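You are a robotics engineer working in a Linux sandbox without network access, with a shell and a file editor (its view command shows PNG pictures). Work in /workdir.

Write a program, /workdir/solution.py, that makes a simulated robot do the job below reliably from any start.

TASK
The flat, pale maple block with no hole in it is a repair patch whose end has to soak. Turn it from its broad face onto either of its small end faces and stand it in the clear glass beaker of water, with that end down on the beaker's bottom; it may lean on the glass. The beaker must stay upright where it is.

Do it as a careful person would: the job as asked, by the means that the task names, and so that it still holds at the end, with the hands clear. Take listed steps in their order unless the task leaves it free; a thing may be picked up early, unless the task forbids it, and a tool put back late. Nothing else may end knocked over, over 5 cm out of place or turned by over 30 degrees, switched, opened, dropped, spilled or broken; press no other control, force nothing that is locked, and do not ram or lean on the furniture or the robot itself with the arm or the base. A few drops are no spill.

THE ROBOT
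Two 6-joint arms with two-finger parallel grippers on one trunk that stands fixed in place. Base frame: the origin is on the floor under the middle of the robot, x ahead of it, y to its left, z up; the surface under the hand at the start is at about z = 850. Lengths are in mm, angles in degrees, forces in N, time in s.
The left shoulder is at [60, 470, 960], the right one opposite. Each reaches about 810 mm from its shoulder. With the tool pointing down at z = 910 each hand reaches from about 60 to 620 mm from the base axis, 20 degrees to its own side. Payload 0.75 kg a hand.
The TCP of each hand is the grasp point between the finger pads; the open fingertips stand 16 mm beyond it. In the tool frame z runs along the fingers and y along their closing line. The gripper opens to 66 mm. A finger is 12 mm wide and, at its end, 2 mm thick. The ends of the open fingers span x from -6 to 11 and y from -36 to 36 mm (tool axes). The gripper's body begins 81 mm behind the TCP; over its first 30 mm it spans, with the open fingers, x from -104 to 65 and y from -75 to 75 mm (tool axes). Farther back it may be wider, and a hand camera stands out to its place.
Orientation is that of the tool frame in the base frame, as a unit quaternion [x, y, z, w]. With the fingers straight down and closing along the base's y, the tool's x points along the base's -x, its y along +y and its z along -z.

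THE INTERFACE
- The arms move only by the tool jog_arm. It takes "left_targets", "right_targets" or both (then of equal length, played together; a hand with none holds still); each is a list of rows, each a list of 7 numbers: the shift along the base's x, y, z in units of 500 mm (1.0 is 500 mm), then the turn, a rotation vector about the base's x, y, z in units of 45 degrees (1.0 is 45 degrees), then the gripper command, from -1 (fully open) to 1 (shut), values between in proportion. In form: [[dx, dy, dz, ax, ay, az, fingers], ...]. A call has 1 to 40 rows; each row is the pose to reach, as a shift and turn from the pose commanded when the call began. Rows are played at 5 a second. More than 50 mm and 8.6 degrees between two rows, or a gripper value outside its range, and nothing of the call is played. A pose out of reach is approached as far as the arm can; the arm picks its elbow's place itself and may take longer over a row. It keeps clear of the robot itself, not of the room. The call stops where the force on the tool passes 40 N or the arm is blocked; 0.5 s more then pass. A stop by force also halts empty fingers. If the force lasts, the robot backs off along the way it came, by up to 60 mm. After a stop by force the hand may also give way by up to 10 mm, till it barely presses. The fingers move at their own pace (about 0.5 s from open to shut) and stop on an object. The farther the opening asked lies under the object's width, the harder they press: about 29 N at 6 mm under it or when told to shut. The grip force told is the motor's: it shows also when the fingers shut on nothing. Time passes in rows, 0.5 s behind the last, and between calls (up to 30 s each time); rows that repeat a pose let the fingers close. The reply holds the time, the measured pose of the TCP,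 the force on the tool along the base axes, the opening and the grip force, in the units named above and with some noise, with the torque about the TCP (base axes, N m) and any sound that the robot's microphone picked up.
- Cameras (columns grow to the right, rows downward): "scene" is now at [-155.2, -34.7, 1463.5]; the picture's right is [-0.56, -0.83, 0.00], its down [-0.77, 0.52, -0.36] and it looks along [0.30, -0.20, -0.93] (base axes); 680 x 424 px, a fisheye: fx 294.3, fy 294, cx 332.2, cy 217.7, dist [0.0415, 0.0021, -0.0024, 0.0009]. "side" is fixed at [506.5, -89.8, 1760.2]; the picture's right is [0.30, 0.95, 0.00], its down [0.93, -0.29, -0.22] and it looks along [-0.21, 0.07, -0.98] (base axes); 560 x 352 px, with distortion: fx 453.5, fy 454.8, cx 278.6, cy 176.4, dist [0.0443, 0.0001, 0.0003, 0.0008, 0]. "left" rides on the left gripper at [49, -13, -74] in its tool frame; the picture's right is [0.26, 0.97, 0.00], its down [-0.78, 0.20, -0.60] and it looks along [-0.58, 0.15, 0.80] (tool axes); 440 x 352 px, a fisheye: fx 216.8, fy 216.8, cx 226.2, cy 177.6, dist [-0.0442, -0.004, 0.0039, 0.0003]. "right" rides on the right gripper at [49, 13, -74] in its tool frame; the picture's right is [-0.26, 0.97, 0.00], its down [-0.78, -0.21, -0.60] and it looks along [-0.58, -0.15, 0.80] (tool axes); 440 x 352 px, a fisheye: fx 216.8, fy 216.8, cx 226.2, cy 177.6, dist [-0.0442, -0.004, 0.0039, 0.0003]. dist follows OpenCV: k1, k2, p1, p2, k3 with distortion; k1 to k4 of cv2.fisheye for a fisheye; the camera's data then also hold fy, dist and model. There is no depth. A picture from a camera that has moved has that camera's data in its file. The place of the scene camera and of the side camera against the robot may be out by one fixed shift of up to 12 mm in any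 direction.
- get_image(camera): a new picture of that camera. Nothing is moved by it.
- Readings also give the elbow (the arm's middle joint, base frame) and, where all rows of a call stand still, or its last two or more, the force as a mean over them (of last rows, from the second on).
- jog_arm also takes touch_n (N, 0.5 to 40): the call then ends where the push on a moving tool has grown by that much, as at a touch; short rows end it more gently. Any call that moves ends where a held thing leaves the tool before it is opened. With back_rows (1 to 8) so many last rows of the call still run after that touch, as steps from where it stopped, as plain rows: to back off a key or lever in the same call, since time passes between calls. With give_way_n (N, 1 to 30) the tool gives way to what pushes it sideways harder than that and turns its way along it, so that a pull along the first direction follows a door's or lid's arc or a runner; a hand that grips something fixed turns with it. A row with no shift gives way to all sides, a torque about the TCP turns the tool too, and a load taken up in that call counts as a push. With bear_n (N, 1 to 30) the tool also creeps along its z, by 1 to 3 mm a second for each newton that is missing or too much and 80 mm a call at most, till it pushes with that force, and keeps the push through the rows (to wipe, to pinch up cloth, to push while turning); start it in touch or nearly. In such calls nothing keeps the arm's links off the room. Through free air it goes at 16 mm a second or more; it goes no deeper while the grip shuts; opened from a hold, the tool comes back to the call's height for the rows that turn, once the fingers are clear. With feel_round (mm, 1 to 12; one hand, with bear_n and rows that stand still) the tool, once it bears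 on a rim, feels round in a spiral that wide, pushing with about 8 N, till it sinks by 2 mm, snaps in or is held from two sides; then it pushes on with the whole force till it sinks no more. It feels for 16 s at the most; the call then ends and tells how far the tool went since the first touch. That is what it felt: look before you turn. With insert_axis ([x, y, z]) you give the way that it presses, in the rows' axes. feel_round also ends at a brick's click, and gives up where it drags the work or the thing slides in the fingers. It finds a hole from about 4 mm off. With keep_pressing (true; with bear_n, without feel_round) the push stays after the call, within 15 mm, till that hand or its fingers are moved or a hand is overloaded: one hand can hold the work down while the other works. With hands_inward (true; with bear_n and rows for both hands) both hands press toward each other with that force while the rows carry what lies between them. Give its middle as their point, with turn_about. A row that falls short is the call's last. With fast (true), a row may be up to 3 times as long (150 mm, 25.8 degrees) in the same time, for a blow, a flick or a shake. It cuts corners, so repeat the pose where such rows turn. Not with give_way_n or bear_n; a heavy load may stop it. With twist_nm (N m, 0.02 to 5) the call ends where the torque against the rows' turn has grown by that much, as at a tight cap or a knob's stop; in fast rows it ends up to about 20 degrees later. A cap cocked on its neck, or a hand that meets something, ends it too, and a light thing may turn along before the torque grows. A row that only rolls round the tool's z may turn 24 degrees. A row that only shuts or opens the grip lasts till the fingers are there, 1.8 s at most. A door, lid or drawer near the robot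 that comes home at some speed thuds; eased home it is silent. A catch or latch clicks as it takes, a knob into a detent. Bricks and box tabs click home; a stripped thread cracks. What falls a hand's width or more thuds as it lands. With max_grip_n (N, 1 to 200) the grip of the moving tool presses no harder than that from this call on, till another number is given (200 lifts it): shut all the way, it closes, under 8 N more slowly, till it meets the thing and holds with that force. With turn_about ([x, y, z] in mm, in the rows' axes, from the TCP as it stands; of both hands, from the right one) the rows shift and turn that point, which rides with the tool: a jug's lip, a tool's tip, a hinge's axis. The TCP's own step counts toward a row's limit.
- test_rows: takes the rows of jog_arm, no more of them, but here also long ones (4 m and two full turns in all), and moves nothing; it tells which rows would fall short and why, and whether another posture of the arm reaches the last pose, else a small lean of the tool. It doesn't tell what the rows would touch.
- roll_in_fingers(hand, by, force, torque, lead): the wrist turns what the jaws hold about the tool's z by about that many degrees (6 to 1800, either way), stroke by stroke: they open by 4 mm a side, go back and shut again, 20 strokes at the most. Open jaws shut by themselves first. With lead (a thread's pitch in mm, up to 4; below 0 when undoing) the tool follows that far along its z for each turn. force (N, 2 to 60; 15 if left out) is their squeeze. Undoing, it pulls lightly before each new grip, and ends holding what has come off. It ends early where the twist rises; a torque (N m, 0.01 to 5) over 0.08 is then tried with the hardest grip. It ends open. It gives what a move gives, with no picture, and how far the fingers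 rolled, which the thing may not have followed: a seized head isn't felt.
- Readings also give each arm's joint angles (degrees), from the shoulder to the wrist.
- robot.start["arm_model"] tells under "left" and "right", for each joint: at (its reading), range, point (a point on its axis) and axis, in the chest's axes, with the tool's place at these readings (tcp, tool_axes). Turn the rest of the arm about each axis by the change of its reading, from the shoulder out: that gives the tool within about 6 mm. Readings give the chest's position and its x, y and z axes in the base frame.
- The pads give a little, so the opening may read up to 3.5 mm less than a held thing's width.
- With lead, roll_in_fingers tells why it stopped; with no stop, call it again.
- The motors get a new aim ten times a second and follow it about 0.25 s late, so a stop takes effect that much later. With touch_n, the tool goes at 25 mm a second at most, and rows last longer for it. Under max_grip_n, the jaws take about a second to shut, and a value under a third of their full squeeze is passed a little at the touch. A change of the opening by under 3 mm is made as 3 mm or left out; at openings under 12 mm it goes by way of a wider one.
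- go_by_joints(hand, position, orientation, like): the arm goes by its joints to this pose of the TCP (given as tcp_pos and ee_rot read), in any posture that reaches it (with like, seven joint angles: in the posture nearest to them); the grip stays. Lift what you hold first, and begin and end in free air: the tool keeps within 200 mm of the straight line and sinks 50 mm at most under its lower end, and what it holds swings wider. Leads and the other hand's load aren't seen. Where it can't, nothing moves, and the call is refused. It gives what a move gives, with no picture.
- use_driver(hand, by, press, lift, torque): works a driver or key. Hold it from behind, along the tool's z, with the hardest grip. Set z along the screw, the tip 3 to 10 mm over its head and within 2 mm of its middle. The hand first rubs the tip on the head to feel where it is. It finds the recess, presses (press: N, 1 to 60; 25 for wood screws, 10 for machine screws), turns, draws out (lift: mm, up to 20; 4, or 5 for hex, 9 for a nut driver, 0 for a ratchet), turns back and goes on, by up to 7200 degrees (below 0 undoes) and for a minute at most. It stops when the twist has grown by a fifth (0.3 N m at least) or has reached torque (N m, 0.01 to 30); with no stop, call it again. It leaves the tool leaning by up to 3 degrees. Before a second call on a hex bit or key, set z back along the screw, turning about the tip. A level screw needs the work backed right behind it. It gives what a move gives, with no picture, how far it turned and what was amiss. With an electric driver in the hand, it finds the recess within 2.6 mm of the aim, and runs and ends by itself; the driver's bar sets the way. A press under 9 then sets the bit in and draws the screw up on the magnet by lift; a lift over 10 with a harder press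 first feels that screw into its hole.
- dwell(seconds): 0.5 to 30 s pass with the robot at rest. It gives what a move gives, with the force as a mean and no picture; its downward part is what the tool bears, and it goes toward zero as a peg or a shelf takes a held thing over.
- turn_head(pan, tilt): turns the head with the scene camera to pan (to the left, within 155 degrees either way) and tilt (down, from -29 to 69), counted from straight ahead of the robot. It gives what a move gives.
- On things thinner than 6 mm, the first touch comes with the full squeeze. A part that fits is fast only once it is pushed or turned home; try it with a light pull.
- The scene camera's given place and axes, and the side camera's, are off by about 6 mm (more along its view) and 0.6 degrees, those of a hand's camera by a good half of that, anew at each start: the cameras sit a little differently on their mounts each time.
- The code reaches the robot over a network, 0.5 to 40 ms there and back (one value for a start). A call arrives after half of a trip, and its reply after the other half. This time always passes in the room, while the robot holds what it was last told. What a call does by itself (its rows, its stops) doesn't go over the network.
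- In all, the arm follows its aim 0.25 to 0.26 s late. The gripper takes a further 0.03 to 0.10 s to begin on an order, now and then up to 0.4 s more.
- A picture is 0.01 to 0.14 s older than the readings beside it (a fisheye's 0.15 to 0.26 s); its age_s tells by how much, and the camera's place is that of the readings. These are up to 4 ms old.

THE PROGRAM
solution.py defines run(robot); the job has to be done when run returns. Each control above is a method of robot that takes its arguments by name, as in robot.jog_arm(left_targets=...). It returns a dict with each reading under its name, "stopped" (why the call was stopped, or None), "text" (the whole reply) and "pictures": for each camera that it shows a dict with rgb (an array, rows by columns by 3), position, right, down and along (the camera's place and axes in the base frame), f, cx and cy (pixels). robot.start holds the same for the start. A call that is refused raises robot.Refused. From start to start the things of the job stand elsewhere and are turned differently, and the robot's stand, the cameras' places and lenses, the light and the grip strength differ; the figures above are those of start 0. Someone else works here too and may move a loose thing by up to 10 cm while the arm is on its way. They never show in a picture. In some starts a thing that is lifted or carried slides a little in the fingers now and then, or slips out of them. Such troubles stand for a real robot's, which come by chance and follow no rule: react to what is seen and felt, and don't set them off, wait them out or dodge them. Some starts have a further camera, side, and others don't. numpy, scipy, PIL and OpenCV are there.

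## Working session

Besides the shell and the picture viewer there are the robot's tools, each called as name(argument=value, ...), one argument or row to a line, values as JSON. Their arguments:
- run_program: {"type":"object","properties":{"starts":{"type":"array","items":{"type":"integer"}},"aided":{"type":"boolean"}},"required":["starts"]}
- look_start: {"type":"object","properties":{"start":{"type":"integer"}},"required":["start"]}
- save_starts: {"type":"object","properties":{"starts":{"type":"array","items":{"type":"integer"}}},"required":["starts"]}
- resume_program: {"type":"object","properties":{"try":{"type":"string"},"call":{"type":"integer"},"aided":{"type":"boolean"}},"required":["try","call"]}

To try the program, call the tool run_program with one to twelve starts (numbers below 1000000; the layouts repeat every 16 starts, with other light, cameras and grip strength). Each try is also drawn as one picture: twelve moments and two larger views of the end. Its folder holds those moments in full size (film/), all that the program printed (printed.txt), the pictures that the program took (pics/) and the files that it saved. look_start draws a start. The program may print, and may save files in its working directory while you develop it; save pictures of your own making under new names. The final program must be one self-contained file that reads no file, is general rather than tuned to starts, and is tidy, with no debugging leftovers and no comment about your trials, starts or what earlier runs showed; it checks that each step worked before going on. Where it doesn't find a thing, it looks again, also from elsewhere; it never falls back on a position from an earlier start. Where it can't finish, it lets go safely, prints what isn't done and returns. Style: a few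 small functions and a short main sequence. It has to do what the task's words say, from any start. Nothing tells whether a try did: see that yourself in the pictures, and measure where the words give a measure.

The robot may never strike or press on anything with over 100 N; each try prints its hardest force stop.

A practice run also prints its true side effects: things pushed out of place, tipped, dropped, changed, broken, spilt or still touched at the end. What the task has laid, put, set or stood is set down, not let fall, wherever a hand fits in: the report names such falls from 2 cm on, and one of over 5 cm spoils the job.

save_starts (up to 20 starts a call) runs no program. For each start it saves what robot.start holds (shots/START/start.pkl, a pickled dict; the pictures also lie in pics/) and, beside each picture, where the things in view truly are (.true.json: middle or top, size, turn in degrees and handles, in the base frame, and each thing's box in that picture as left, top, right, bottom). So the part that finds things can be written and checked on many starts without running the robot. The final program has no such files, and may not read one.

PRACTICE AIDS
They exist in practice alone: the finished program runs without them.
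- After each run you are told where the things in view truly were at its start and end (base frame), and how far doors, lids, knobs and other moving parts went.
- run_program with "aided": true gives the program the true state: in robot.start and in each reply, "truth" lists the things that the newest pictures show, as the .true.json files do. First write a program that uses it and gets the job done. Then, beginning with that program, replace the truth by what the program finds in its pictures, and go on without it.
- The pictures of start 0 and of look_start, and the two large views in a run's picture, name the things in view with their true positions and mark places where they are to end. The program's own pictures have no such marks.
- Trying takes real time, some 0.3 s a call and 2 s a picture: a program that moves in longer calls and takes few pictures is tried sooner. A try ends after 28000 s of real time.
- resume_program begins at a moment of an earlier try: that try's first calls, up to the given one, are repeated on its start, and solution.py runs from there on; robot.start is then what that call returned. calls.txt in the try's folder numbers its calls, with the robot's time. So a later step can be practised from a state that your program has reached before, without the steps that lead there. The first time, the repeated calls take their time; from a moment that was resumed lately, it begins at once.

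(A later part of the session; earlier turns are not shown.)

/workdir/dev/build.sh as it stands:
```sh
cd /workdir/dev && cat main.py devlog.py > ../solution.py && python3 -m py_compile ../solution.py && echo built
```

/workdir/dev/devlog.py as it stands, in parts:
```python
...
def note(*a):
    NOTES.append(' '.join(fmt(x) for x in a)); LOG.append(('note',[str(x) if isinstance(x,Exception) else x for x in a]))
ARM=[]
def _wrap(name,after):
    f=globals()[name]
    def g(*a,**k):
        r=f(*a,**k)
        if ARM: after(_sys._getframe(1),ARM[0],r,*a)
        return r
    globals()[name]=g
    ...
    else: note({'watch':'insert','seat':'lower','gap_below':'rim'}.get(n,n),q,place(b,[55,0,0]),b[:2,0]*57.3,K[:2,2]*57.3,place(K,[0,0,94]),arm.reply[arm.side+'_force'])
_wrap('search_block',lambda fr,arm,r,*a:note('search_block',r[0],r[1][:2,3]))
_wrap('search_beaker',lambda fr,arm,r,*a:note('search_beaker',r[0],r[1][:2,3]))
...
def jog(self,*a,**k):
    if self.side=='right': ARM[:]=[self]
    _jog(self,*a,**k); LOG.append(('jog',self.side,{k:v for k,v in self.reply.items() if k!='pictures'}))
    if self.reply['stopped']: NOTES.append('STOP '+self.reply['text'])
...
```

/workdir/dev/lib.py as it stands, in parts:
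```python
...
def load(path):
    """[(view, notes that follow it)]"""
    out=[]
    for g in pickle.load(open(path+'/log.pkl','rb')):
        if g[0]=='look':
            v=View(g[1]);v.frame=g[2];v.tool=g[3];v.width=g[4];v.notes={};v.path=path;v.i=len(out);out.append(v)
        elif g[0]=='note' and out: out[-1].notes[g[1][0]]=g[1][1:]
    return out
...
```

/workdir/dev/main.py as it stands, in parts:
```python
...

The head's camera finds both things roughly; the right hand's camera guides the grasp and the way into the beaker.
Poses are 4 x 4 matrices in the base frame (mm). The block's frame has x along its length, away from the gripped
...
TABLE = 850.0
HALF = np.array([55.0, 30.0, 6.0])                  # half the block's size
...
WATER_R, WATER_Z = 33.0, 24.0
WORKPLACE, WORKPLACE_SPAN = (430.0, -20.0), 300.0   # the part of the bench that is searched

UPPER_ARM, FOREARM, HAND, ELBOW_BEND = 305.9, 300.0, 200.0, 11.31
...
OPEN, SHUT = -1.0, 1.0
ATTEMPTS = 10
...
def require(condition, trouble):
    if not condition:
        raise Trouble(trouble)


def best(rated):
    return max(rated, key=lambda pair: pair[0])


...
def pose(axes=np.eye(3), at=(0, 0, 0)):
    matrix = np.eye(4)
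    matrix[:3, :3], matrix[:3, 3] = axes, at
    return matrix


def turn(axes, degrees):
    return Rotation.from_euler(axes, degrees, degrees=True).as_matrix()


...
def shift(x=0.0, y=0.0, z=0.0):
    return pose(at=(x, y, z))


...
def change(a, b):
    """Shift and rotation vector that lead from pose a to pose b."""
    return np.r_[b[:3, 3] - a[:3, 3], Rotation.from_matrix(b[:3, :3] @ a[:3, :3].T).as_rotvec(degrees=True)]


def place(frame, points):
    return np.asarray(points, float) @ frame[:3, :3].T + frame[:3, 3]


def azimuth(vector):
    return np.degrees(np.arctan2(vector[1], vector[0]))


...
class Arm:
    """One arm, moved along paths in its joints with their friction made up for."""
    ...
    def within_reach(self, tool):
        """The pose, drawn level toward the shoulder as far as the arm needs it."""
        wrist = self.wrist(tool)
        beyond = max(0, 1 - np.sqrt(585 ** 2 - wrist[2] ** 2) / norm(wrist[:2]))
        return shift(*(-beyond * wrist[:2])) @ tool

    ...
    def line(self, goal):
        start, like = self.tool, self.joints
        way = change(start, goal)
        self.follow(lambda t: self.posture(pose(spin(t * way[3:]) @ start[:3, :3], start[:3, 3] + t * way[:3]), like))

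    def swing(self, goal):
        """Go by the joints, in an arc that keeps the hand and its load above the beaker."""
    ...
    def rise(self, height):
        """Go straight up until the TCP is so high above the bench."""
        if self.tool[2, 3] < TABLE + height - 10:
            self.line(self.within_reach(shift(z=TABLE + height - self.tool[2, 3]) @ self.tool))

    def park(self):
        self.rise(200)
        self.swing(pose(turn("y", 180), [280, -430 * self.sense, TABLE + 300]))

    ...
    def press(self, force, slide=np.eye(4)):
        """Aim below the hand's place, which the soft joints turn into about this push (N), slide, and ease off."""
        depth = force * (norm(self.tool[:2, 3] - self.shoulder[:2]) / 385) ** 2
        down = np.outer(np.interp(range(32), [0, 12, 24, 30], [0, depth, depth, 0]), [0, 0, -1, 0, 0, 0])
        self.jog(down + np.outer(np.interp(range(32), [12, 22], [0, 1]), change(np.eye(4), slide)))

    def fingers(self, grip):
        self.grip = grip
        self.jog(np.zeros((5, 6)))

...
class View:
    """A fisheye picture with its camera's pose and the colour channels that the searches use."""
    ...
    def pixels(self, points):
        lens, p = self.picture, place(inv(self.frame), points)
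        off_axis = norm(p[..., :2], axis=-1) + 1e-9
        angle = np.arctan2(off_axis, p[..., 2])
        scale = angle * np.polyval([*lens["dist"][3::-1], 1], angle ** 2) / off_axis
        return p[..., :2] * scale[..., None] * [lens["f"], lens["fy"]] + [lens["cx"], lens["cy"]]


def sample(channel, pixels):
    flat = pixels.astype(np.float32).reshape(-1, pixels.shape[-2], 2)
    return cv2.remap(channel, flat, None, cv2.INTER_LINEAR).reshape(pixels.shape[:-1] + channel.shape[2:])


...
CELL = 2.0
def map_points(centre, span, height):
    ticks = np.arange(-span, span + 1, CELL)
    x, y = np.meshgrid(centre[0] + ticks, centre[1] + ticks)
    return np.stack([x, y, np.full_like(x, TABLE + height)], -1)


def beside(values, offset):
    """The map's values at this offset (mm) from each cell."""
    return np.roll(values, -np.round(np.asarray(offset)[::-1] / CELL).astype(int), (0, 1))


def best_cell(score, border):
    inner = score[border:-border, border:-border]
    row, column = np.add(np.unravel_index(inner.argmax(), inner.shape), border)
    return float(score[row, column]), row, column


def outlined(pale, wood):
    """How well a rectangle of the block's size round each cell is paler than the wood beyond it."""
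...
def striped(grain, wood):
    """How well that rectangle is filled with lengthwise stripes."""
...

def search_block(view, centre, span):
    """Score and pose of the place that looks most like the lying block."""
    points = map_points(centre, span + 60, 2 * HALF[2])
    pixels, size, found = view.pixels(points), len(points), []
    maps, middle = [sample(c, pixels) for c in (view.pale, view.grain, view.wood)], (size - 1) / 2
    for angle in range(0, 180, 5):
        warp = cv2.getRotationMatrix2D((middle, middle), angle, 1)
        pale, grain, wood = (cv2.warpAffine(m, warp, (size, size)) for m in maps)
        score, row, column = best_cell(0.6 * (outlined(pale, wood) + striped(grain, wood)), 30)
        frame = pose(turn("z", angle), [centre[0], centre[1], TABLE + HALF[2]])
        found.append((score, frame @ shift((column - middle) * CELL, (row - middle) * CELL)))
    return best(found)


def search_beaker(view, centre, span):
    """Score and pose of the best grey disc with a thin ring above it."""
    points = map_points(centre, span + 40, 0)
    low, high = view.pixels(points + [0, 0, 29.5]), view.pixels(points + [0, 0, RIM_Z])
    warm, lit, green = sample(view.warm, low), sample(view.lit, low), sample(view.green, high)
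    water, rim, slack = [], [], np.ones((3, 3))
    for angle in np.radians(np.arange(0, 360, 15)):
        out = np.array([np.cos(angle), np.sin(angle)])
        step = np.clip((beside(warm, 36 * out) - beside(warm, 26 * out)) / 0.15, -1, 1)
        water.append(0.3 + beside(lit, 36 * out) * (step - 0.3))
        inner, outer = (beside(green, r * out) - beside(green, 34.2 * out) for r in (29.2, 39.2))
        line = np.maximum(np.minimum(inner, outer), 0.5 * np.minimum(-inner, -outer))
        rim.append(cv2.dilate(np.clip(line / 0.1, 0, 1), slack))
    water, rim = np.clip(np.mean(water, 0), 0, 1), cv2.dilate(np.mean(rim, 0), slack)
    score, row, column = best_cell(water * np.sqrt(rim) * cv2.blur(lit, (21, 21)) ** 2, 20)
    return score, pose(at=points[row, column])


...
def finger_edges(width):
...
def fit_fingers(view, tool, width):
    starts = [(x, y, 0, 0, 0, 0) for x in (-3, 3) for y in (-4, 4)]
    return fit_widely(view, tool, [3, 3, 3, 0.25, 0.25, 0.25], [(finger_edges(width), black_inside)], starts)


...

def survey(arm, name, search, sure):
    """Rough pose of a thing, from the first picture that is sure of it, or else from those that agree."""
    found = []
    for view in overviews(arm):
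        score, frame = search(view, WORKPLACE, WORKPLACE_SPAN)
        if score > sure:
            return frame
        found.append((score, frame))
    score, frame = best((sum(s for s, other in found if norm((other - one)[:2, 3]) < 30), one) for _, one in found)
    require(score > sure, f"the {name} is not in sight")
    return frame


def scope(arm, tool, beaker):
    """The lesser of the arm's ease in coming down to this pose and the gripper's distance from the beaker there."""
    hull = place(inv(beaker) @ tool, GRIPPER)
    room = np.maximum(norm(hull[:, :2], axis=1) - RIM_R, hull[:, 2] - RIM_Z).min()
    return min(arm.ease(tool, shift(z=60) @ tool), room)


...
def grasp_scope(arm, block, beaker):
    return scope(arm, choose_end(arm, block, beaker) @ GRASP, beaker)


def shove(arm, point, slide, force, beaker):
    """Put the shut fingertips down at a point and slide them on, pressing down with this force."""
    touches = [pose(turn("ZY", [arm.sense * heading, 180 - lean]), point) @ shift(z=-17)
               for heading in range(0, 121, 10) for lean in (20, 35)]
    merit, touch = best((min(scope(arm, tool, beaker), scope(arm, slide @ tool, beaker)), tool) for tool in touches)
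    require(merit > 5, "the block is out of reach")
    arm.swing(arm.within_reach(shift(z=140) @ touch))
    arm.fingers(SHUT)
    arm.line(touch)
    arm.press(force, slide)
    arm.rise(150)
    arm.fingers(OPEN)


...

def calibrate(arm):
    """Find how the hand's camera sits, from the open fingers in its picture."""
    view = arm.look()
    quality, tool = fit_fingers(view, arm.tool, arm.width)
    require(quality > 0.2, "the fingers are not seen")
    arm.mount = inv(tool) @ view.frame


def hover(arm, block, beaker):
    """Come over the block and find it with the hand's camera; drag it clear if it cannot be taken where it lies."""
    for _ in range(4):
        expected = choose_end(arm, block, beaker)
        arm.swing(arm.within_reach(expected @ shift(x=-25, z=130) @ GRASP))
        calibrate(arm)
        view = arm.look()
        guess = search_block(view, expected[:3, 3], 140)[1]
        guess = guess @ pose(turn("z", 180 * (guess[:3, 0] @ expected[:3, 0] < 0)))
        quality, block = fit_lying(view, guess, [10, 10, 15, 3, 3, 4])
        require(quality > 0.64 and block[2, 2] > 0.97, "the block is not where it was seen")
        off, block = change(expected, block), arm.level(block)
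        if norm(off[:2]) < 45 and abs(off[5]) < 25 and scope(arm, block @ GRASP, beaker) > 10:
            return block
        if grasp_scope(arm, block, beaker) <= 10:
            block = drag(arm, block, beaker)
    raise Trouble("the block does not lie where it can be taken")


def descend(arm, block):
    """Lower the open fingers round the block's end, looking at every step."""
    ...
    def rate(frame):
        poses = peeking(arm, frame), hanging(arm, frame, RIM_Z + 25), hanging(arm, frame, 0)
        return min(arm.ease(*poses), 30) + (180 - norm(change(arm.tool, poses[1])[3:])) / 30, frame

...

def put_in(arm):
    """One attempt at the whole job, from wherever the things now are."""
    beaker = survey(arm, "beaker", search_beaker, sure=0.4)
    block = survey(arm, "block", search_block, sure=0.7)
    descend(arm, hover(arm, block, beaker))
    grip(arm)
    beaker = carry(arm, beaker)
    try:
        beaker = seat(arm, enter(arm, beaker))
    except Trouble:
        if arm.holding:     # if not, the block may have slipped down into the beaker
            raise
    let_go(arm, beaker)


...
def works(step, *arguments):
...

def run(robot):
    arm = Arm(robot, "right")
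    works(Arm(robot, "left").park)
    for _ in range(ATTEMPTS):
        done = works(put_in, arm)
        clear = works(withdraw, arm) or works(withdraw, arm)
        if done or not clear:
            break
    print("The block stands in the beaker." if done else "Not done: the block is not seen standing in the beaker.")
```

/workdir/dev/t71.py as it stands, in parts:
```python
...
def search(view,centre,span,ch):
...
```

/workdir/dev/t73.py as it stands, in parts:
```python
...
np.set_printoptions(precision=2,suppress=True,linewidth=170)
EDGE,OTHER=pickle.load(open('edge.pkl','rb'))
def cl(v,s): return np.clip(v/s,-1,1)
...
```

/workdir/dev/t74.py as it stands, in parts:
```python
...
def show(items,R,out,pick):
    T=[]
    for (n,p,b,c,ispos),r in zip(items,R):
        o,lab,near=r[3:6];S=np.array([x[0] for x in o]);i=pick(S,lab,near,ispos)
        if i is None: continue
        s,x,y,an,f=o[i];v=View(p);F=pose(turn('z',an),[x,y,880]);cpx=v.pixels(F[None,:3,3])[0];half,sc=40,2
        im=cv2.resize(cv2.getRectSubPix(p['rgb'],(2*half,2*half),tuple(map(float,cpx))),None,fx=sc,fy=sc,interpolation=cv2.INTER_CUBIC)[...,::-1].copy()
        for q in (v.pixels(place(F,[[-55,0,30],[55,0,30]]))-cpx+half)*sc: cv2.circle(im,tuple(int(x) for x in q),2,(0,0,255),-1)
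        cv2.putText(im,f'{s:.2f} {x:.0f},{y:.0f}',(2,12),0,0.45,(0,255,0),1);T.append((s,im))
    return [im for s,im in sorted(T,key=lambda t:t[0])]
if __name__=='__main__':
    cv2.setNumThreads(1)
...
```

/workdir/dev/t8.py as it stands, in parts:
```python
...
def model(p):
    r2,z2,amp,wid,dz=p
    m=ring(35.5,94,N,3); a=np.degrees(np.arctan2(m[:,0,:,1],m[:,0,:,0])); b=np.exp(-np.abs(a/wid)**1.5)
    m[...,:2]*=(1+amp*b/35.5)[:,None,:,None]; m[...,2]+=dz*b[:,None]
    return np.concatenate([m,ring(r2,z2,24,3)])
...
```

View /workdir/v/fp.png

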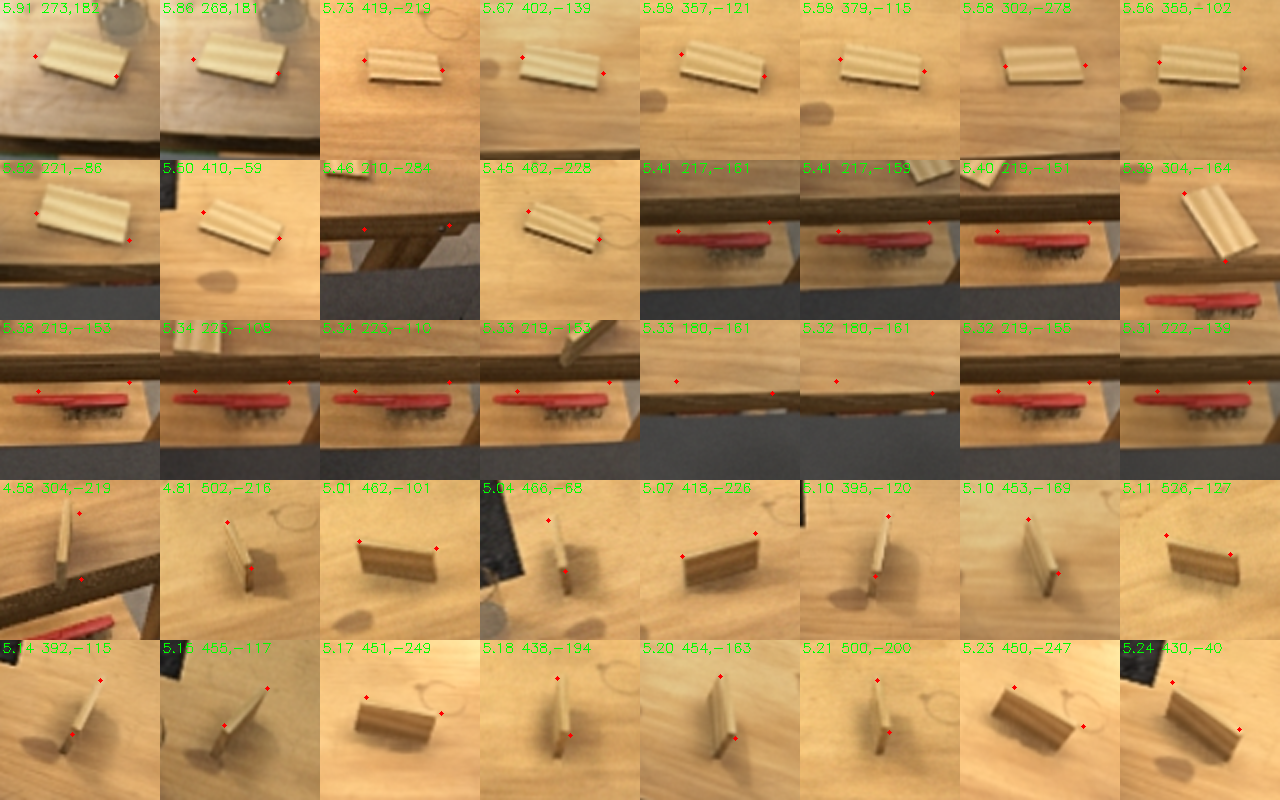

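```bash
cd /workdir/dev && cat > t75.py <<'E'
import glob,pickle,json,sys,time
from main import *
from multiprocessing import Pool
np.set_printoptions(precision=2,suppress=True,linewidth=170)
EDGE,OTHER=pickle.load(open('edge.pkl','rb'))
def cl(v,s): return np.clip(v/s,-1,1)
def long(v,n=45): return cv2.blur(v,(n,1))
def maps_of(view,centre,span):
    points=map_points(centre,span+60,60);hi=view.pixels(points)
    wall=np.max([sample(view.green,view.pixels(points-[0,0,d])) for d in (18,32,46)],0)
    return [sample(view.pale,hi),sample(view.green,hi),sample(view.wood,hi)*np.float32(points[...,0]>250),wall,sample(view.lit,hi)]
def V1(pale,top,wood,wall,lit,a=0.06,b=0.3,c=0.2):
    p=[cl(pale-beside(pale,[0,y]),a) for y in (-12,12)]
    stripe=long(wood*(p[0]+p[1])/2)
    shade=np.maximum(*(cl(beside(cv2.blur(top-wall,(7,1)),[x,0]),b) for x in (-46,46)))
    ends=np.maximum(*(cl(beside(wall,[1.5*x,0])-beside(wall,[x,0]),c) for x in (-46,46)))
    return np.clip(stripe,0,1)*np.clip(shade,0,1)*np.clip(ends,0,1)
def V2(pale,top,wood,wall,lit,a=0.08,b=0.4,c=0.3):
    p=[cl(pale-beside(pale,[0,y]),a) for y in (-12,12)]
    stripe=long(wood*(p[0]+p[1])/2)
    wl=cv2.blur(wall,(5,1));d=cv2.blur(top-wall,(5,1))
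    ends=[np.minimum(cl(beside(d,[x,0]),b),cl(beside(wl,[1.5*x,0])-beside(wl,[x,0]),c)) for x in (-48,48)]
    return np.clip(stripe,0,1)*np.clip(np.maximum(*ends),0,1)*cv2.blur(lit,(61,21))**2
def V3(pale,top,wood,wall,lit,a=0.08,b=0.4,c=0.3):
    p=[cl(pale-beside(pale,[0,y]),a) for y in (-12,12)]
    stripe=long(wood*(p[0]+p[1])/2)
    wl=cv2.blur(wall,(5,1));d=cv2.blur(top-wall,(5,1))
    ends=[np.minimum(cl(beside(d,[x,0]),b),cl(beside(wl,[1.5*x,0])-beside(wl,[x,0]),c)) for x in (-48,48)]
    return np.clip(stripe,0,1)*np.clip(0.8*np.maximum(*ends)+0.2*np.minimum(*ends),0,1)*cv2.blur(lit,(61,21))**2
def V4(*m): return V2(*m,a=0.12,b=0.5,c=0.4)
VS=[V1,V2,V3,V4]
def job(a):
    n,p,b,c,pos=a;view=View(p);centre=WORKPLACE
    M=maps_of(view,centre,300);size=len(M[0]);middle=(size-1)/2;out=[[] for _ in VS]
    for angle in range(0,180,5):
        warp=cv2.getRotationMatrix2D((middle,middle),angle,1);W=[cv2.warpAffine(m,warp,(size,size)) for m in M]
        for o,V in zip(out,VS):
            s,r,cc=best_cell(V(*W),30)
            T=pose(turn('z',angle),[*centre,TABLE+30])@shift((cc-middle)*CELL,(r-middle)*CELL)
            o.append((s,T[0,3],T[1,3],angle))
    return [max(o) for o in out]
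def tiles(items,res):
    T=[]
    for (n,p,b,c,pos),(s,x,y,an) in zip(items,res):
        v=View(p);F=pose(turn('z',an),[x,y,880]);cpx=v.pixels(F[None,:3,3])[0];half,sc=(40,2) if c=='scene' else (80,1)
        im=cv2.resize(cv2.getRectSubPix(p['rgb'],(2*half,2*half),tuple(map(float,cpx))),None,fx=sc,fy=sc,interpolation=cv2.INTER_CUBIC)[...,::-1].copy()
        for q in (v.pixels(place(F,[[-55,0,30],[55,0,30]]))-cpx+half)*sc: cv2.circle(im,tuple(int(x) for x in q),2,(0,0,255),-1)
        cv2.putText(im,f'{s:.2f} {x:.0f},{y:.0f}',(2,12),0,0.45,(0,255,0),1);T.append(im)
    return T
def report(items,R):
    for k,V in enumerate(VS):
      for cam in ('scene','right'):
        P=np.array([(r[k][0],np.hypot(r[k][1]-i[2]['centre'][0],r[k][2]-i[2]['centre'][1]),abs((r[k][3]-i[2]['yaw']+90)%180-90)) for i,r in zip(items,R) if i[4] and i[3]==cam])
        N=[r[k][0] for i,r in zip(items,R) if not i[4] and i[3]==cam] or [0];ok=(P[:,1]<35)&(P[:,2]<15)
        print(V.__name__,cam,'hit',ok.sum(),len(ok),'pos',np.percentile(P[ok,0],[0,5,25,50]),'miss',np.sort(P[~ok,0])[::-1][:6],'neg',np.percentile(N,[50,90,100]))
ITEMS=[(*e,True) for e in EDGE[::3]]+[(*e,False) for e in OTHER if e[2] and e[2]['centre'][2]==856]
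if __name__=='__main__':
    cv2.setNumThreads(1)
    with Pool(2) as P: R=P.map(job,ITEMS)
    report(ITEMS,R);pickle.dump(R,open('r75.pkl','wb'))
E
time python3 t75.py
```

```text
V1 scene hit 53 63 pos [0.66 0.71 0.85 0.94] miss [0.89 0.88 0.86 0.85 0.82 0.78] neg [0.72 0.93 0.99]
V1 right hit 17 21 pos [0.68 0.75 0.88 0.98] miss [0.92 0.85 0.7  0.58] neg [0. 0. 0.]
V2 scene hit 61 63 pos [0.48 0.55 0.71 0.82] miss [0.68 0.44] neg [0.51 0.82 0.97]
V2 right hit 17 21 pos [0.54 0.62 0.78 0.85] miss [0.83 0.67 0.4  0.31] neg [0. 0. 0.]
V3 scene hit 62 63 pos [0.38 0.49 0.63 0.75] miss [0.56] neg [0.4  0.65 0.76]
V3 right hit 17 21 pos [0.47 0.56 0.66 0.8 ] miss [0.72 0.6  0.32 0.25] neg [0. 0. 0.]
V4 scene hit 59 63 pos [0.32 0.45 0.57 0.66] miss [0.59 0.55 0.51 0.32] neg [0.34 0.7  0.8 ]
V4 right hit 17 21 pos [0.34 0.52 0.59 0.75] miss [0.79 0.61 0.32 0.23] neg [0. 0. 0.]
real	0m30.140s
user	0m57.556s
sys	0m1.139s
```

```bash
cd /workdir/dev && cat > t76.py <<'E'
from t75 import *
R=pickle.load(open('r75.pkl','rb'));k=2
N=sorted([(r[k][0],j) for j,(i,r) in enumerate(zip(ITEMS,R)) if not i[4]])[::-1][:32]
P=[j for j,(i,r) in enumerate(zip(ITEMS,R)) if i[4] and (np.hypot(r[k][1]-i[2]['centre'][0],r[k][2]-i[2]['centre'][1])>35 or abs((r[k][3]-i[2]['yaw']+90)%180-90)>=15)]
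J=([j for s,j in N]+P+[0]*8)[:40]
T=tiles([ITEMS[j] for j in J],[R[j][k] for j in J])
cv2.imwrite('../v/fp.png',np.vstack([np.hstack(T[i:i+8]) for i in range(0,40,8)]))
# what the flat search says of standing blocks
print(np.sort([search_block(View(e[1]),WORKPLACE,300)[0] for e in EDGE[::5] if e[3]=='scene']))
print(np.sort([search_block(View(e[1]),WORKPLACE,300)[0] for e in EDGE[::5] if e[3]!='scene']))
print(np.sort([search_block(View(e[1]),WORKPLACE,300)[0] for e in OTHER[::2] if e[2] and e[2]['centre'][2]==856]))
E
python3 t76.py
```

```text
[0.29 0.3  0.32 0.36 0.37 0.38 0.4  0.4  0.42 0.44 0.44 0.44 0.45 0.45 0.45 0.45 0.46 0.46 0.47 0.48 0.48 0.49 0.5  0.5  0.51 0.51 0.52 0.52 0.53 0.53 0.53 0.53 0.53
 0.53 0.54 0.55 0.56 0.57 0.59]
[0.29 0.35 0.35 0.38 0.39 0.39 0.4  0.41 0.46 0.47 0.5  0.51]
[0.52 0.75 0.76 0.81 0.84 0.87 0.87 0.88 0.88 0.9  0.91 0.91 0.92 0.92 0.92 0.94 0.94 0.96 0.97 0.97 0.97 0.98 0.98 0.98 0.99 1.02 1.02 1.05 1.06]
```

View /workdir/v/fp.png

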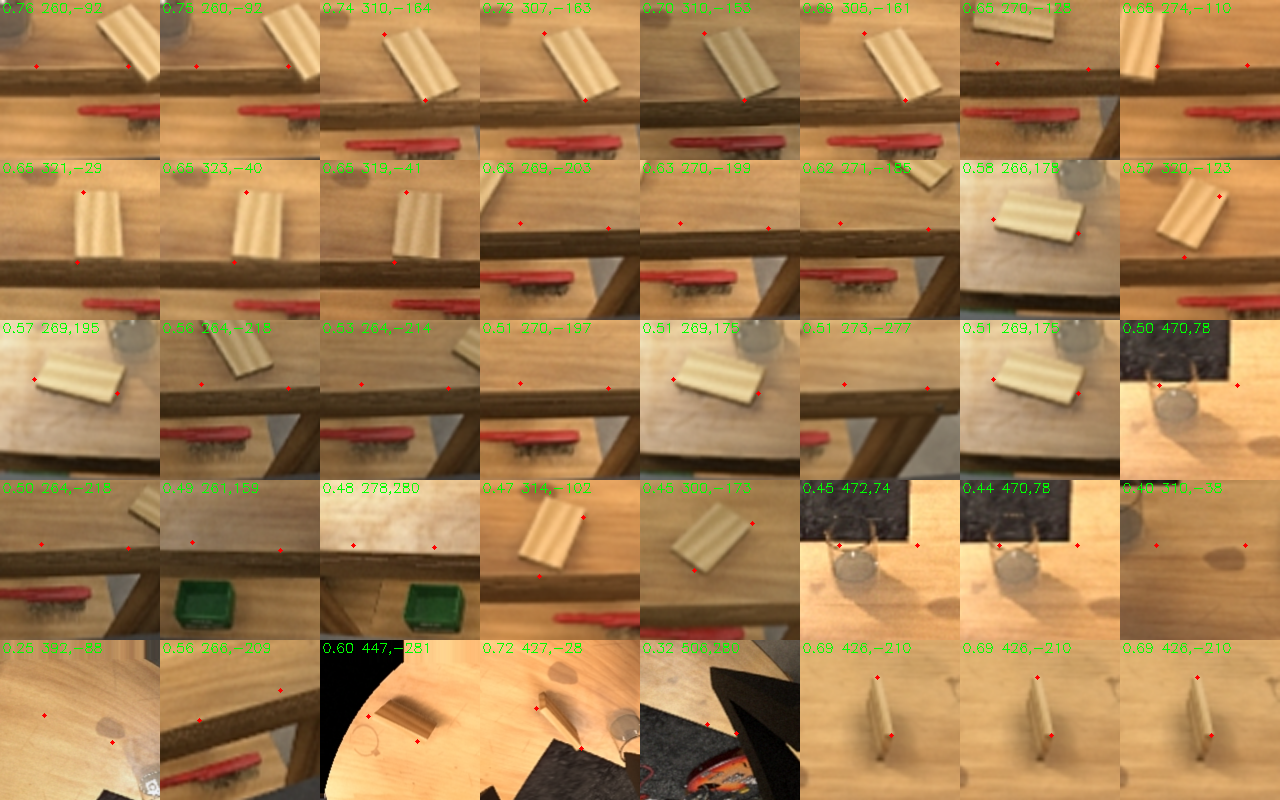

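```bash
cd /workdir/dev && python3 - <<'E'
s=open('main.py').read()
def rep(a,b):
    global s
    assert s.count(a)==1,a
    s=s.replace(a,b)
def between(a,b,new):
    global s
    i,j=s.index(a),s.index(b)
    s=s[:i]+new+s[j:]
rep('''The head's camera finds both things roughly; the right hand's camera guides the grasp and the way into the beaker.''',
    '''The head's camera finds both things roughly; the working hand's camera guides the grasp and the way into the beaker.''')
rep('''WORKPLACE, WORKPLACE_SPAN = (430.0, -20.0), 300.0   # the part of the bench that is searched
''','''WORKPLACE = (430.0, -20.0)                          # the middle of the part of the bench that is searched
BRINK = 300.0                                       # nearer to the robot than this the bench may end
''')
between('def search_block(view','def search_beaker(view','''def walled(pale, top, wall, wood, lit):
    """How well a pale strip of the block's length round each cell tops a wall that is darker than all beside it."""
    strip = sum(np.clip((pale - beside(pale, [0, y])) / 0.08, -1, 1) for y in (-12, 12)) / 2
    top, wall = cv2.blur(top, (5, 1)), cv2.blur(wall, (5, 1))
    ends = [np.clip(np.minimum(beside(top - wall, [x, 0]) / 0.4, beside(beside(wall, [x / 2, 0]) - wall, [x, 0]) / 0.3),
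                    -1, 1) for x in (-48, 48)]
    shade = np.clip(0.8 * np.maximum(*ends) + 0.2 * np.minimum(*ends), 0, 1)
    return cv2.blur(wood * strip, (45, 1)) * shade * cv2.blur(lit, (61, 21)) ** 2


def best_place(maps, rate, middle):
    """Score and pose of the best rated cell of these maps round a middle point, turned every way."""
    size, found = len(maps[0]), []
    half = (size - 1) / 2
    for angle in range(0, 180, 5):
        warp = cv2.getRotationMatrix2D((half, half), angle, 1)
        score, row, column = best_cell(rate(*(cv2.warpAffine(m, warp, (size, size)) for m in maps)), 30)
        found.append((score, pose(turn("z", angle), middle) @ shift((column - half) * CELL, (row - half) * CELL)))
    return best(found)


def search_flat(view, centre, span):
    """Score and pose of the place that looks most like the block on its broad face."""
    pixels = view.pixels(map_points(centre, span + 60, 2 * HALF[2]))
    return best_place([sample(channel, pixels) for channel in (view.pale, view.grain, view.wood)],
                      lambda pale, grain, wood: 0.6 * (outlined(pale, wood) + striped(grain, wood)),
                      [*centre[:2], TABLE + HALF[2]])


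def search_on_side(view, centre, span):
    """The same for the block on its long narrow side; only the pose's height tells that it stands so."""
    points = map_points(centre, span + 60, 2 * HALF[1])
    pale, top, wood, lit = (sample(c, view.pixels(points)) for c in (view.pale, view.green, view.wood, view.lit))
    wall = np.max([sample(view.green, view.pixels(points - [0, 0, depth])) for depth in (18, 32, 46)], 0)
    return best_place([pale, top, wall, wood * (points[..., 0] > BRINK - 15), lit], walled,
                      [*centre[:2], TABLE + HALF[1]])


def search_block(view, centre, span):
    return best(search(view, centre, span) for search in (search_flat, search_on_side))


''')
rep('def survey(arm, name, search, sure):','def survey(arm, name, search, span, sure):')
rep('search(view, WORKPLACE, WORKPLACE_SPAN)','search(view, WORKPLACE, span)')
rep('guess = search_block(view, expected[:3, 3], 140)[1]','guess = search_flat(view, expected[:3, 3], 140)[1]')
between('def shove(arm','def calibrate(arm','''def choose_arm(right, left, block, beaker):
    """The right arm, unless only the left one can take the block where it is."""
    if grasp_scope(right, block, beaker) <= 10 < grasp_scope(left, block, beaker):
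        right.park()
        return left
    return right


def choose_way(arm, block, beaker, ways):
    """The shift of the block that leaves most scope to take it, of those that do not lead toward the brink."""
    safe = [way for way in ways if way[0] > min(-15, BRINK + HALF[0] - block[0, 3])]
    return max(safe, key=lambda way: grasp_scope(arm, pose(at=way) @ block, beaker))


def shove(arm, point, way, force, beaker):
    """Put the shut fingertips down at a point and slide them this way, pressing down with this force."""
    touches = [pose(turn("ZY", [arm.sense * heading, 180 - lean]), point) @ shift(z=-17)
               for heading in range(0, 121, 10) for lean in (20, 35)]
    slide = pose(at=way)
    merit, touch = best((min(scope(arm, tool, beaker), scope(arm, slide @ tool, beaker)), tool) for tool in touches)
    require(merit > 5, "the block is out of reach")
    arm.swing(arm.within_reach(shift(z=140) @ touch))
    arm.fingers(SHUT)
    arm.line(touch)
    arm.press(force, slide)
    arm.rise(150)
    arm.fingers(OPEN)


def drag(arm, block, beaker):
    """Slide the block away from the beaker, to where it can be taken; gives that place."""
    away = azimuth(block[:3, 3] - beaker[:3, 3])
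    way = choose_way(arm, block, beaker, [turn("z", away + angle) @ [100, 0, 0] for angle in range(-90, 91, 30)])
    shove(arm, block[:3, 3] + [0, 0, HALF[2]], way, 8, beaker)
    return pose(at=way) @ block


def topple(arm, block, beaker):
    """Push the block over from its long narrow side; gives the place where it falls."""
    flat, across = shift(z=HALF[2] - HALF[1]) @ block, (HALF[1] + HALF[2]) * block[:3, 1]
    way = choose_way(arm, flat, beaker, [across, -across])
    shove(arm, block[:3, 3] - 1.4 * way + [0, 0, 10], 2 * way, 0, beaker)
    return pose(at=way) @ flat


''')
between('def put_in(arm','    descend(arm, hover','''def put_in(right, left):
    """One attempt at the whole job, from wherever the things now are."""
    beaker = survey(right, "beaker", search_beaker, span=300, sure=0.4)
    block = survey(right, "block", search_block, span=420, sure=0.7)
    arm = choose_arm(right, left, block, beaker)
    if block[2, 3] > TABLE + 2 * HALF[2]:
        block = topple(arm, block, beaker)
''')
between('def run(robot)','    print("The block stands','''def run(robot):
    right, left = Arm(robot, "right"), Arm(robot, "left")
    works(left.park)
    for _ in range(ATTEMPTS):
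        done = works(put_in, right, left)
        clear = [works(withdraw, arm) or works(withdraw, arm) for arm in (right, left)]
        if done or not all(clear):
            break
''')
open('main.py','w').write(s)
E
awk 'length>120' main.py; cat > t77.py <<'E'
import glob,pickle,json,os,re
from main import *
from multiprocessing import Pool
np.set_printoptions(precision=2,suppress=True,linewidth=170)
def load(f):
    p=json.load(open(f[:-4]+'.json'));p['rgb']=cv2.imread(f)[...,::-1].copy();return p
EDGE,OTHER=pickle.load(open('edge.pkl','rb'))
LAY={s:[t for t in json.load(open(f'../shots/{s}/pics/000_scene.true.json'))['things'] if 'maple' in t['name']][0] for s in range(16)}
ITEMS=[(*e,True) for e in EDGE]+[(*e,False) for e in OTHER if e[2] and e[2]['centre'][2]==856]
seen=set()
for d in sorted(glob.glob('../runs/0[23]*')):
    s=int(d.split('start')[1]);f=d+'/pics/004_scene.png'
    if s not in seen and os.path.exists(f) and int(d.split('/')[2][:3])>=26 and 'turn_head' in open(d+'/calls.txt').read().split('\n')[1]: seen.add(s);ITEMS.append((d[8:],load(f),LAY[s%16],'scene',False))
def job(a):
    v=View(a[1]);return search_flat(v,WORKPLACE,300),search_flat(v,WORKPLACE,420),search_on_side(v,WORKPLACE,420)
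if __name__=='__main__':
    cv2.setNumThreads(1);print(len(ITEMS))
    with Pool(2) as P: R=P.map(job,ITEMS)
    pickle.dump(R,open('r77.pkl','wb'))
E
time python3 t77.py
cat > t78.py <<'E'
from t77 import *
R=pickle.load(open('r77.pkl','rb'))
def err(T,b):
    d=(T[:3,3]-b['centre'])@turn('z',b['yaw']);return d[0],d[1],(azimuth(T[:3,0])-b['yaw']+90)%180-90
ok=lambda T,b:norm(err(T,b)[:2])<40 and abs(err(T,b)[2])<15
E=[];bad=0
for (n,p,b,c,pos),(f0,f1,e) in zip(ITEMS,R):
    if not pos:
        w=best([f1,e])
        if not ok(f0[1],b) or not ok(w[1],b) or w is e: print('FLAT',n,'old',round(f0[0],2),ok(f0[1],b),'wide',round(f1[0],2),ok(f1[1],b),f1[1][:2,3].round(),'side',round(e[0],2),e[1][:2,3].round())
    elif c=='scene':
        if e[0]>f1[0] and ok(e[1],b): E.append((e[0],*err(e[1],b)))
        else: bad+=1;print('SIDE',n,b['centre'],'flat',round(f1[0],2),f1[1][:2,3].round(),'side',round(e[0],2),ok(e[1],b),e[1][:2,3].round())
E=np.array(E);print(len(E),bad,np.percentile(E,[0,5,50,95,100],axis=0))
print('side score on flat pictures',np.percentile([r[2][0] for i,r in zip(ITEMS,R) if not i[4]],[50,90,99,100]))
E
python3 t78.py
```

```text
410
SIDE 043_start310:6 [513.0, -208.0, 880.0] flat 0.5 [201.  46.] side 0.49 True [ 510. -212.]
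SIDE 043_start310:7 [513.0, -208.0, 880.0] flat 0.48 [194.  35.] side 0.45 True [ 508. -216.]
SIDE 043_start310:8 [513.0, -208.0, 880.0] flat 0.53 [194. 145.] side 0.48 True [ 508. -210.]
SIDE 043_start311:8 [451.0, -111.0, 880.0] flat 0.44 [184. 306.] side 0.38 True [ 443. -110.]
SIDE 043_start311:11 [468.0, -66.0, 880.0] flat 0.51 [182. 282.] side 0.39 True [455. -66.]
SIDE 043_start311:12 [468.0, -66.0, 880.0] flat 0.45 [174. -44.] side 0.36 False [384. -63.]
SIDE 043_start313:15 [455.0, -162.0, 880.0] flat 0.59 [208.  82.] side 0.55 True [ 450. -171.]
FLAT 043_start317:2 old 0.53 False wide 0.96 True [ 343. -375.] side 0.45 [ 301. -382.]
FLAT 043_start317:3 old 0.52 False wide 0.96 True [ 342. -377.] side 0.44 [ 301. -382.]
FLAT 043_start317:4 old 0.52 False wide 0.99 True [ 343. -375.] side 0.44 [ 301. -382.]
182 7 [[  0.47 -22.75 -25.25  -5.  ]
 [  0.54 -14.48 -16.75  -2.  ]
 [  0.75  -0.47  -1.21   1.  ]
 [  1.    11.33  10.     5.  ]
 [  1.    32.94  12.09  10.  ]]
side score on flat pictures [0.37 0.58 0.71 0.85]
real	4m7.250s
user	6m59.733s
sys	0m51.990s
```

```bash
cd /workdir/dev && python3 - <<'E'
s=open('main.py').read()
a="shove(arm, block[:3, 3] - 1.4 * way + [0, 0, 10], 2 * way, 0, beaker)"
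assert a in s
s=s.replace(a,"shove(arm, block[:3, 3] - 1.5 * way + [0, 0, 10], 2.4 * way, 0, beaker)")
open('main.py','w').write(s)
d=open('devlog.py').read()
d=d.replace("    if self.side=='right': ARM[:]=[self]\n    _jog","    ARM[:]=[self]\n    _jog")
d=d.replace("_wrap('search_block',lambda fr,arm,r,*a:note('search_block',r[0],r[1][:2,3]))","_wrap('search_flat',lambda fr,arm,r,*a:note('search_flat',r[0],r[1][:2,3]))\n_wrap('search_on_side',lambda fr,arm,r,*a:note('search_on_side',r[0],r[1][:2,3],azimuth(r[1][:3,0])))\n_wrap('choose_arm',lambda fr,arm,r,*a:note('arm',r.side))\n_wrap('topple',lambda fr,arm,r,*a:note('toppled',r[:2,3]))\n_wrap('drag',lambda fr,arm,r,*a:note('dragged',r[:2,3]))")
open('devlog.py','w').write(d)
E
sh build.sh
```

```text
built
```

run_program(
  starts=[2019],
)

```text
start 2019: the program ran to its end; ended at 155 s after 86 calls; force stops 0; side effects: none; picture: runs/044_start2019/film.png
truly, at the start (base frame, mm): maple repair patch middle [414.0, -118.0, 856.0], turned -42.0 degrees; lab beaker middle [446.0, 165.0, 897.0], turned -77.0 degrees
truly, at the end (base frame, mm): maple repair patch middle [446.0, 161.0, 909.0], turned 60.0 degrees; lab beaker middle [446.0, 164.0, 897.0], turned -80.0 degrees
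Trouble: the block has moved.
Trouble: stopped in row 7 (right hand): the held thing left the tool; the commanded pose is now the measured one.
The block stands in the beaker.
```

resume_program(
  try="039_start2019",
  call=25,
)

```text
start 2019: the program ran to its end; ended at 192 s after 56 calls; force stops 0; side effects: none; picture: runs/045_start2019/film.png
truly, at the start (base frame, mm): maple repair patch middle [414.0, -118.0, 856.0], turned -42.0 degrees; lab beaker middle [446.0, 165.0, 897.0], turned -77.0 degrees
truly, at the end (base frame, mm): maple repair patch middle [445.0, 164.0, 909.0], turned 51.0 degrees; lab beaker middle [444.0, 166.0, 897.0], turned -75.0 degrees
The block stands in the beaker.
```

```bash
cd /workdir; cut -c1-170 runs/045_start2019/notes.txt | grep -v "look" | head -90
```

```text
search_beaker 0.68 [438. 178.]
search_flat 0.50 [182.2 333.8]
search_on_side 0.82 [366.4 267.1] 135.00
arm left
toppled [391.8 292.5]
fingers 0.27 [ 4.2 -4.   0.  -0.  -0.   0. ]
search_flat 1.04 [386.2 284.1]
hover 0 0.92 [389.4 285.  853.1   0.4   0.7 -43.1]
pick 60 0.93 [-1.9 -1.4 -2.5  0.3  0.2  0. ]
pick 30 0.90 [ 0.1  0.3 -0.7  0.1  0.2  0.2]
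pick 14 0.85 [1.1 0.7 1.8 0.3 0.  0.3]
pick 0 0.78 [ 0.1 -0.4 -1.1 -0.1 -0.  -0.2]
held 0.93 [-2.7  0.6 -5.9  0.3  9.8 -0.3]
search_beaker 0.98 [448. 154.]
peek 0 0.52 [449.1 154.7 854.6  -1.9  -0.5  12.3]
held 0.90 [-1.8  1.2 -7.8 -0.2 10.8 -0.5]
insert 0.59 [ -1.3  -0.5 115.2] [1.  0.6] [ 0.  -0.1] [447.5 164.  948.3] [-1.0, -0.3, -1.6]
held 0.93 [-0.9  1.  -8.4 -0.1 10.5 -0.3]
insert 0.57 [  1.6  -1.8 104.4] [-0.2 -0.6] [-0.  -0.2] [446.9 165.3 948.5] [-4.5, 6.0, -5.2]
step
held 0.89 [-1.2  1.1 -8.2  0.1 10.6 -0.1]
insert 0.59 [  1.6  -0.2 106.3] [-0.2 -0.5] [-0.  -0.2] [447.2 164.1 947.3] [-2.7, 4.1, -3.3]
step
held 0.95 [-0.6  0.9 -8.6 -0.  10.4 -0.2]
insert 0.66 [ 1.6  1.8 79.5] [-1.4  2.9] [-0.  -0.3] [447.4 163.7 945. ] [4.1, -9.2, 1.2]
lower 0.65 [ 0.4  0.9 51.8] [-0.   0.3] [-0.  -0.3] [447.2 163.2 946.2] [-1.2, 3.5, -4.8]
lower 0.55 [ 0.5  0.  24.9] [0.3 0. ] [-0.  -0.3] [447.2 163.7 947. ] [4.3, -7.2, -0.5]
lower 0.54 [ 0.9  0.5 13.8] [ 0.4 -0.1] [ 0.  -0.3] [446.9 163.3 944.7] [-3.0, 5.8, -1.0]
standing 0.80
gap 3.07
standing 0.82
gap 2.26
standing 0.78
gap -1.40
```

View /workdir/runs/045_start2019/film.png

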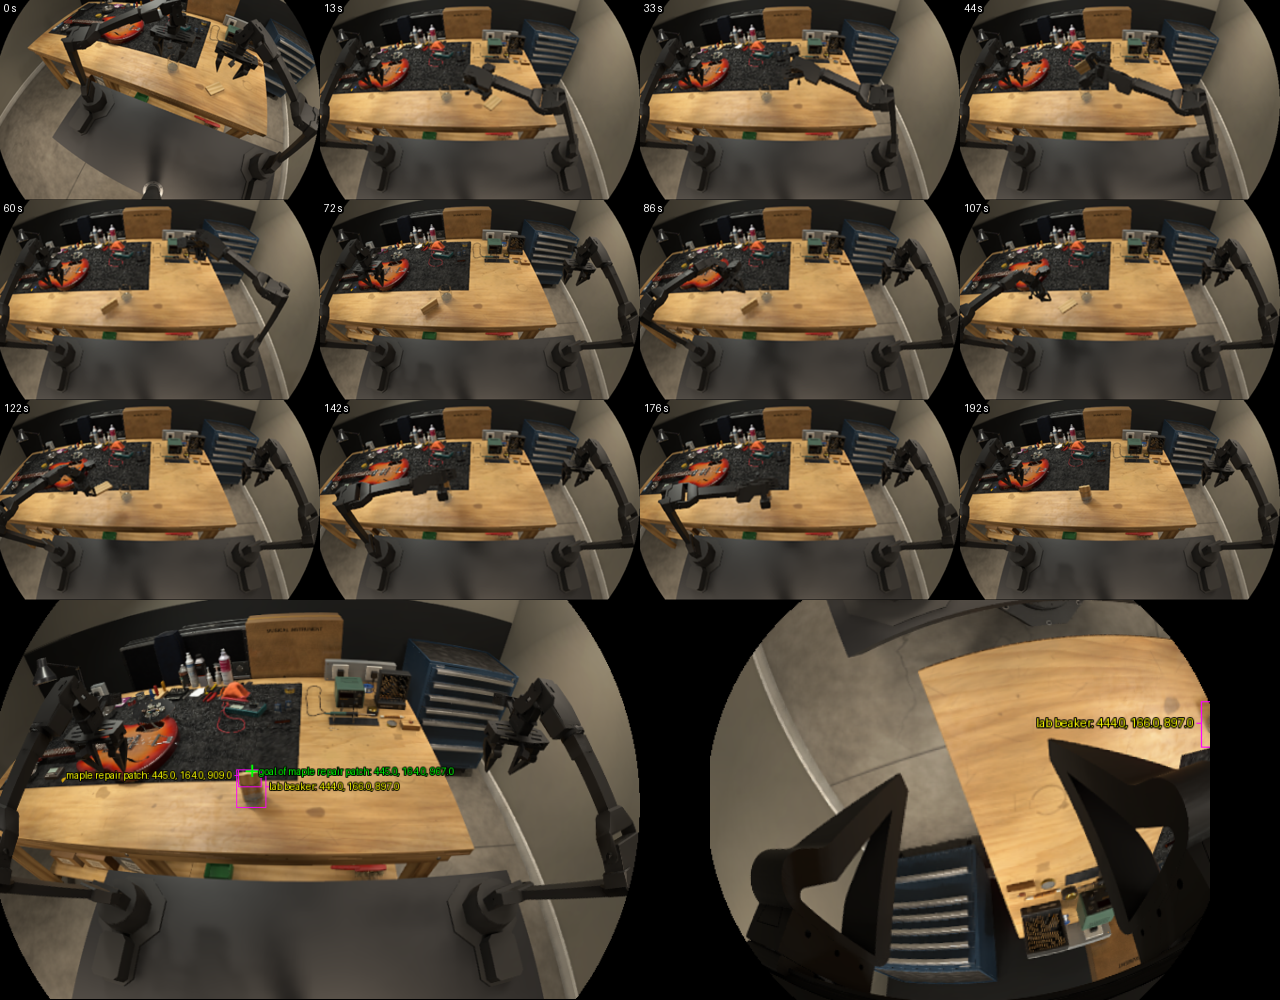

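```bash
cd /workdir/dev && cat > t79.py <<'E'
import glob,pickle
from main import *
np.set_printoptions(precision=2,suppress=True,linewidth=170)
class R: pass
out={'left':[],'right':[]};T=[]
for s in sorted(glob.glob('../shots/*/start.pkl'))[::3]:
    r=R();r.start=pickle.load(open(s,'rb'))
    for side in out:
        a=Arm(r,side);v=View(r.start['pictures'][side]);q,t=fit_fingers(v,a.tool,a.width)
        out[side].append((q,*change(np.eye(4),inv(a.tool)@t)))
for k,v in out.items(): print(k,len(v));print(np.percentile(v,[0,5,50,95,100],axis=0))
L=pickle.load(open('../runs/045_start2019/log.pkl','rb'));looks=[l for l in L if l[0]=='look']
def draw(v,F,model,im,sc,col):
    for p in v.pixels(place(F,model[:,0].reshape(-1,3))): cv2.circle(im,tuple(int((x+0.5)*sc) for x in p),1,col,-1)
v=View(looks[0][1]);q,t=fit_fingers(v,looks[0][3],looks[0][4]);im=cv2.resize(np.uint8(np.clip(v.rgb*1.3,0,255))[...,::-1],None,fx=2,fy=2,interpolation=cv2.INTER_CUBIC);draw(v,t,finger_edges(looks[0][4]),im,2,(0,255,0))
im2=cv2.resize(np.uint8(View(looks[7][1]).rgb)[...,::-1],None,fx=2,fy=2,interpolation=cv2.INTER_CUBIC)
cv2.imwrite('../v/leftfing.png',np.hstack([im,im2]))
E
python3 t79.py; grep -h "^fingers" ../runs/037*/notes.txt | head -12;  grep -h -m1 "^held" ../runs/037*/notes.txt | head -12
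```

```text
left 52
[[ 0.26 -5.4  -6.1  -7.36 -0.19 -0.05 -0.39]
 [ 0.41 -4.29 -3.42 -6.29 -0.18 -0.03 -0.21]
 [ 0.6  -0.43  0.27  0.78 -0.02  0.01  0.1 ]
 [ 0.76  4.34  3.9   5.59  0.14  0.07  0.27]
 [ 0.8   6.72  5.69  8.73  0.24  0.11  0.37]]
right 52
[[ 0.39 -6.67 -5.6  -6.95 -0.18 -0.04 -0.38]
 [ 0.43 -5.2  -3.68 -5.86 -0.09 -0.03 -0.23]
 [ 0.56 -0.59 -0.92  0.66  0.02  0.01 -0.05]
 [ 0.72  4.25  3.85  5.51  0.16  0.05  0.13]
 [ 0.77  4.93  5.14 10.3   0.28  0.09  0.31]]
fingers 0.58 [ 4.5 -0.  -1.9 -0.1  0.1  0.2]
fingers 0.66 [ 0.   0.  -0.1  0.   0.1  0. ]
fingers 0.66 [ 0.   0.  -0.   0.   0.1  0. ]
fingers 0.56 [-1.9 -0.7  2.1  0.   0.  -0.1]
fingers 0.55 [-0.1 -0.   0.3 -0.   0.  -0. ]
fingers 0.50 [-3.   0.3 -2.4  0.2  0.  -0.3]
fingers 0.56 [ 3.   1.3 -0.1  0.1 -0.  -0.1]
fingers 0.60 [-0. -0. -0.  0.  0. -0.]
fingers 0.71 [-1.9 -3.2  4.9  0.1  0.  -0.1]
fingers 0.71 [ 2.3  1.1 -3.7 -0.1  0.   0. ]
fingers 0.45 [-2.1 -5.9  1.1  0.1 -0.  -0.1]
fingers 0.46 [ 0.2  3.3 -3.6 -0.1 -0.   0.2]
held 0.87 [ 4.3  0.4 -0.1 -0.1  1.3 -0. ]
held 0.91 [ 0.4  0.1 -2.3  0.1  4.2  0.5]
held 0.92 [ 3.6  0.1  0.6 -0.4 -0.6  0.2]
held 0.93 [ 0.4 -0.1  0.6  0.   0.8 -0.2]
held 0.95 [-0.7  0.2 -0.1 -0.1  0.2  0.3]
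held 0.95 [ 3.5  0.3 -5.7 -0.3  6.5  0.4]
held 0.94 [ 1.8  0.  -0.   0.3  0.   0.8]
held 0.81 [ 0.   1.2 -3.2  0.8  2.4  0.8]
held 0.92 [-0.2 -0.3 -0.1  0.4  1.  -0.2]
held 0.78 [ 0.4  0.3  0.4 -0.6  0.7 -0.7]
held 0.84 [-0.9  0.6 -5.5 -0.2  7.4 -0.4]
held 0.97 [ 0.9 -0.1 -5.9  0.4  5.9  0.1]
```

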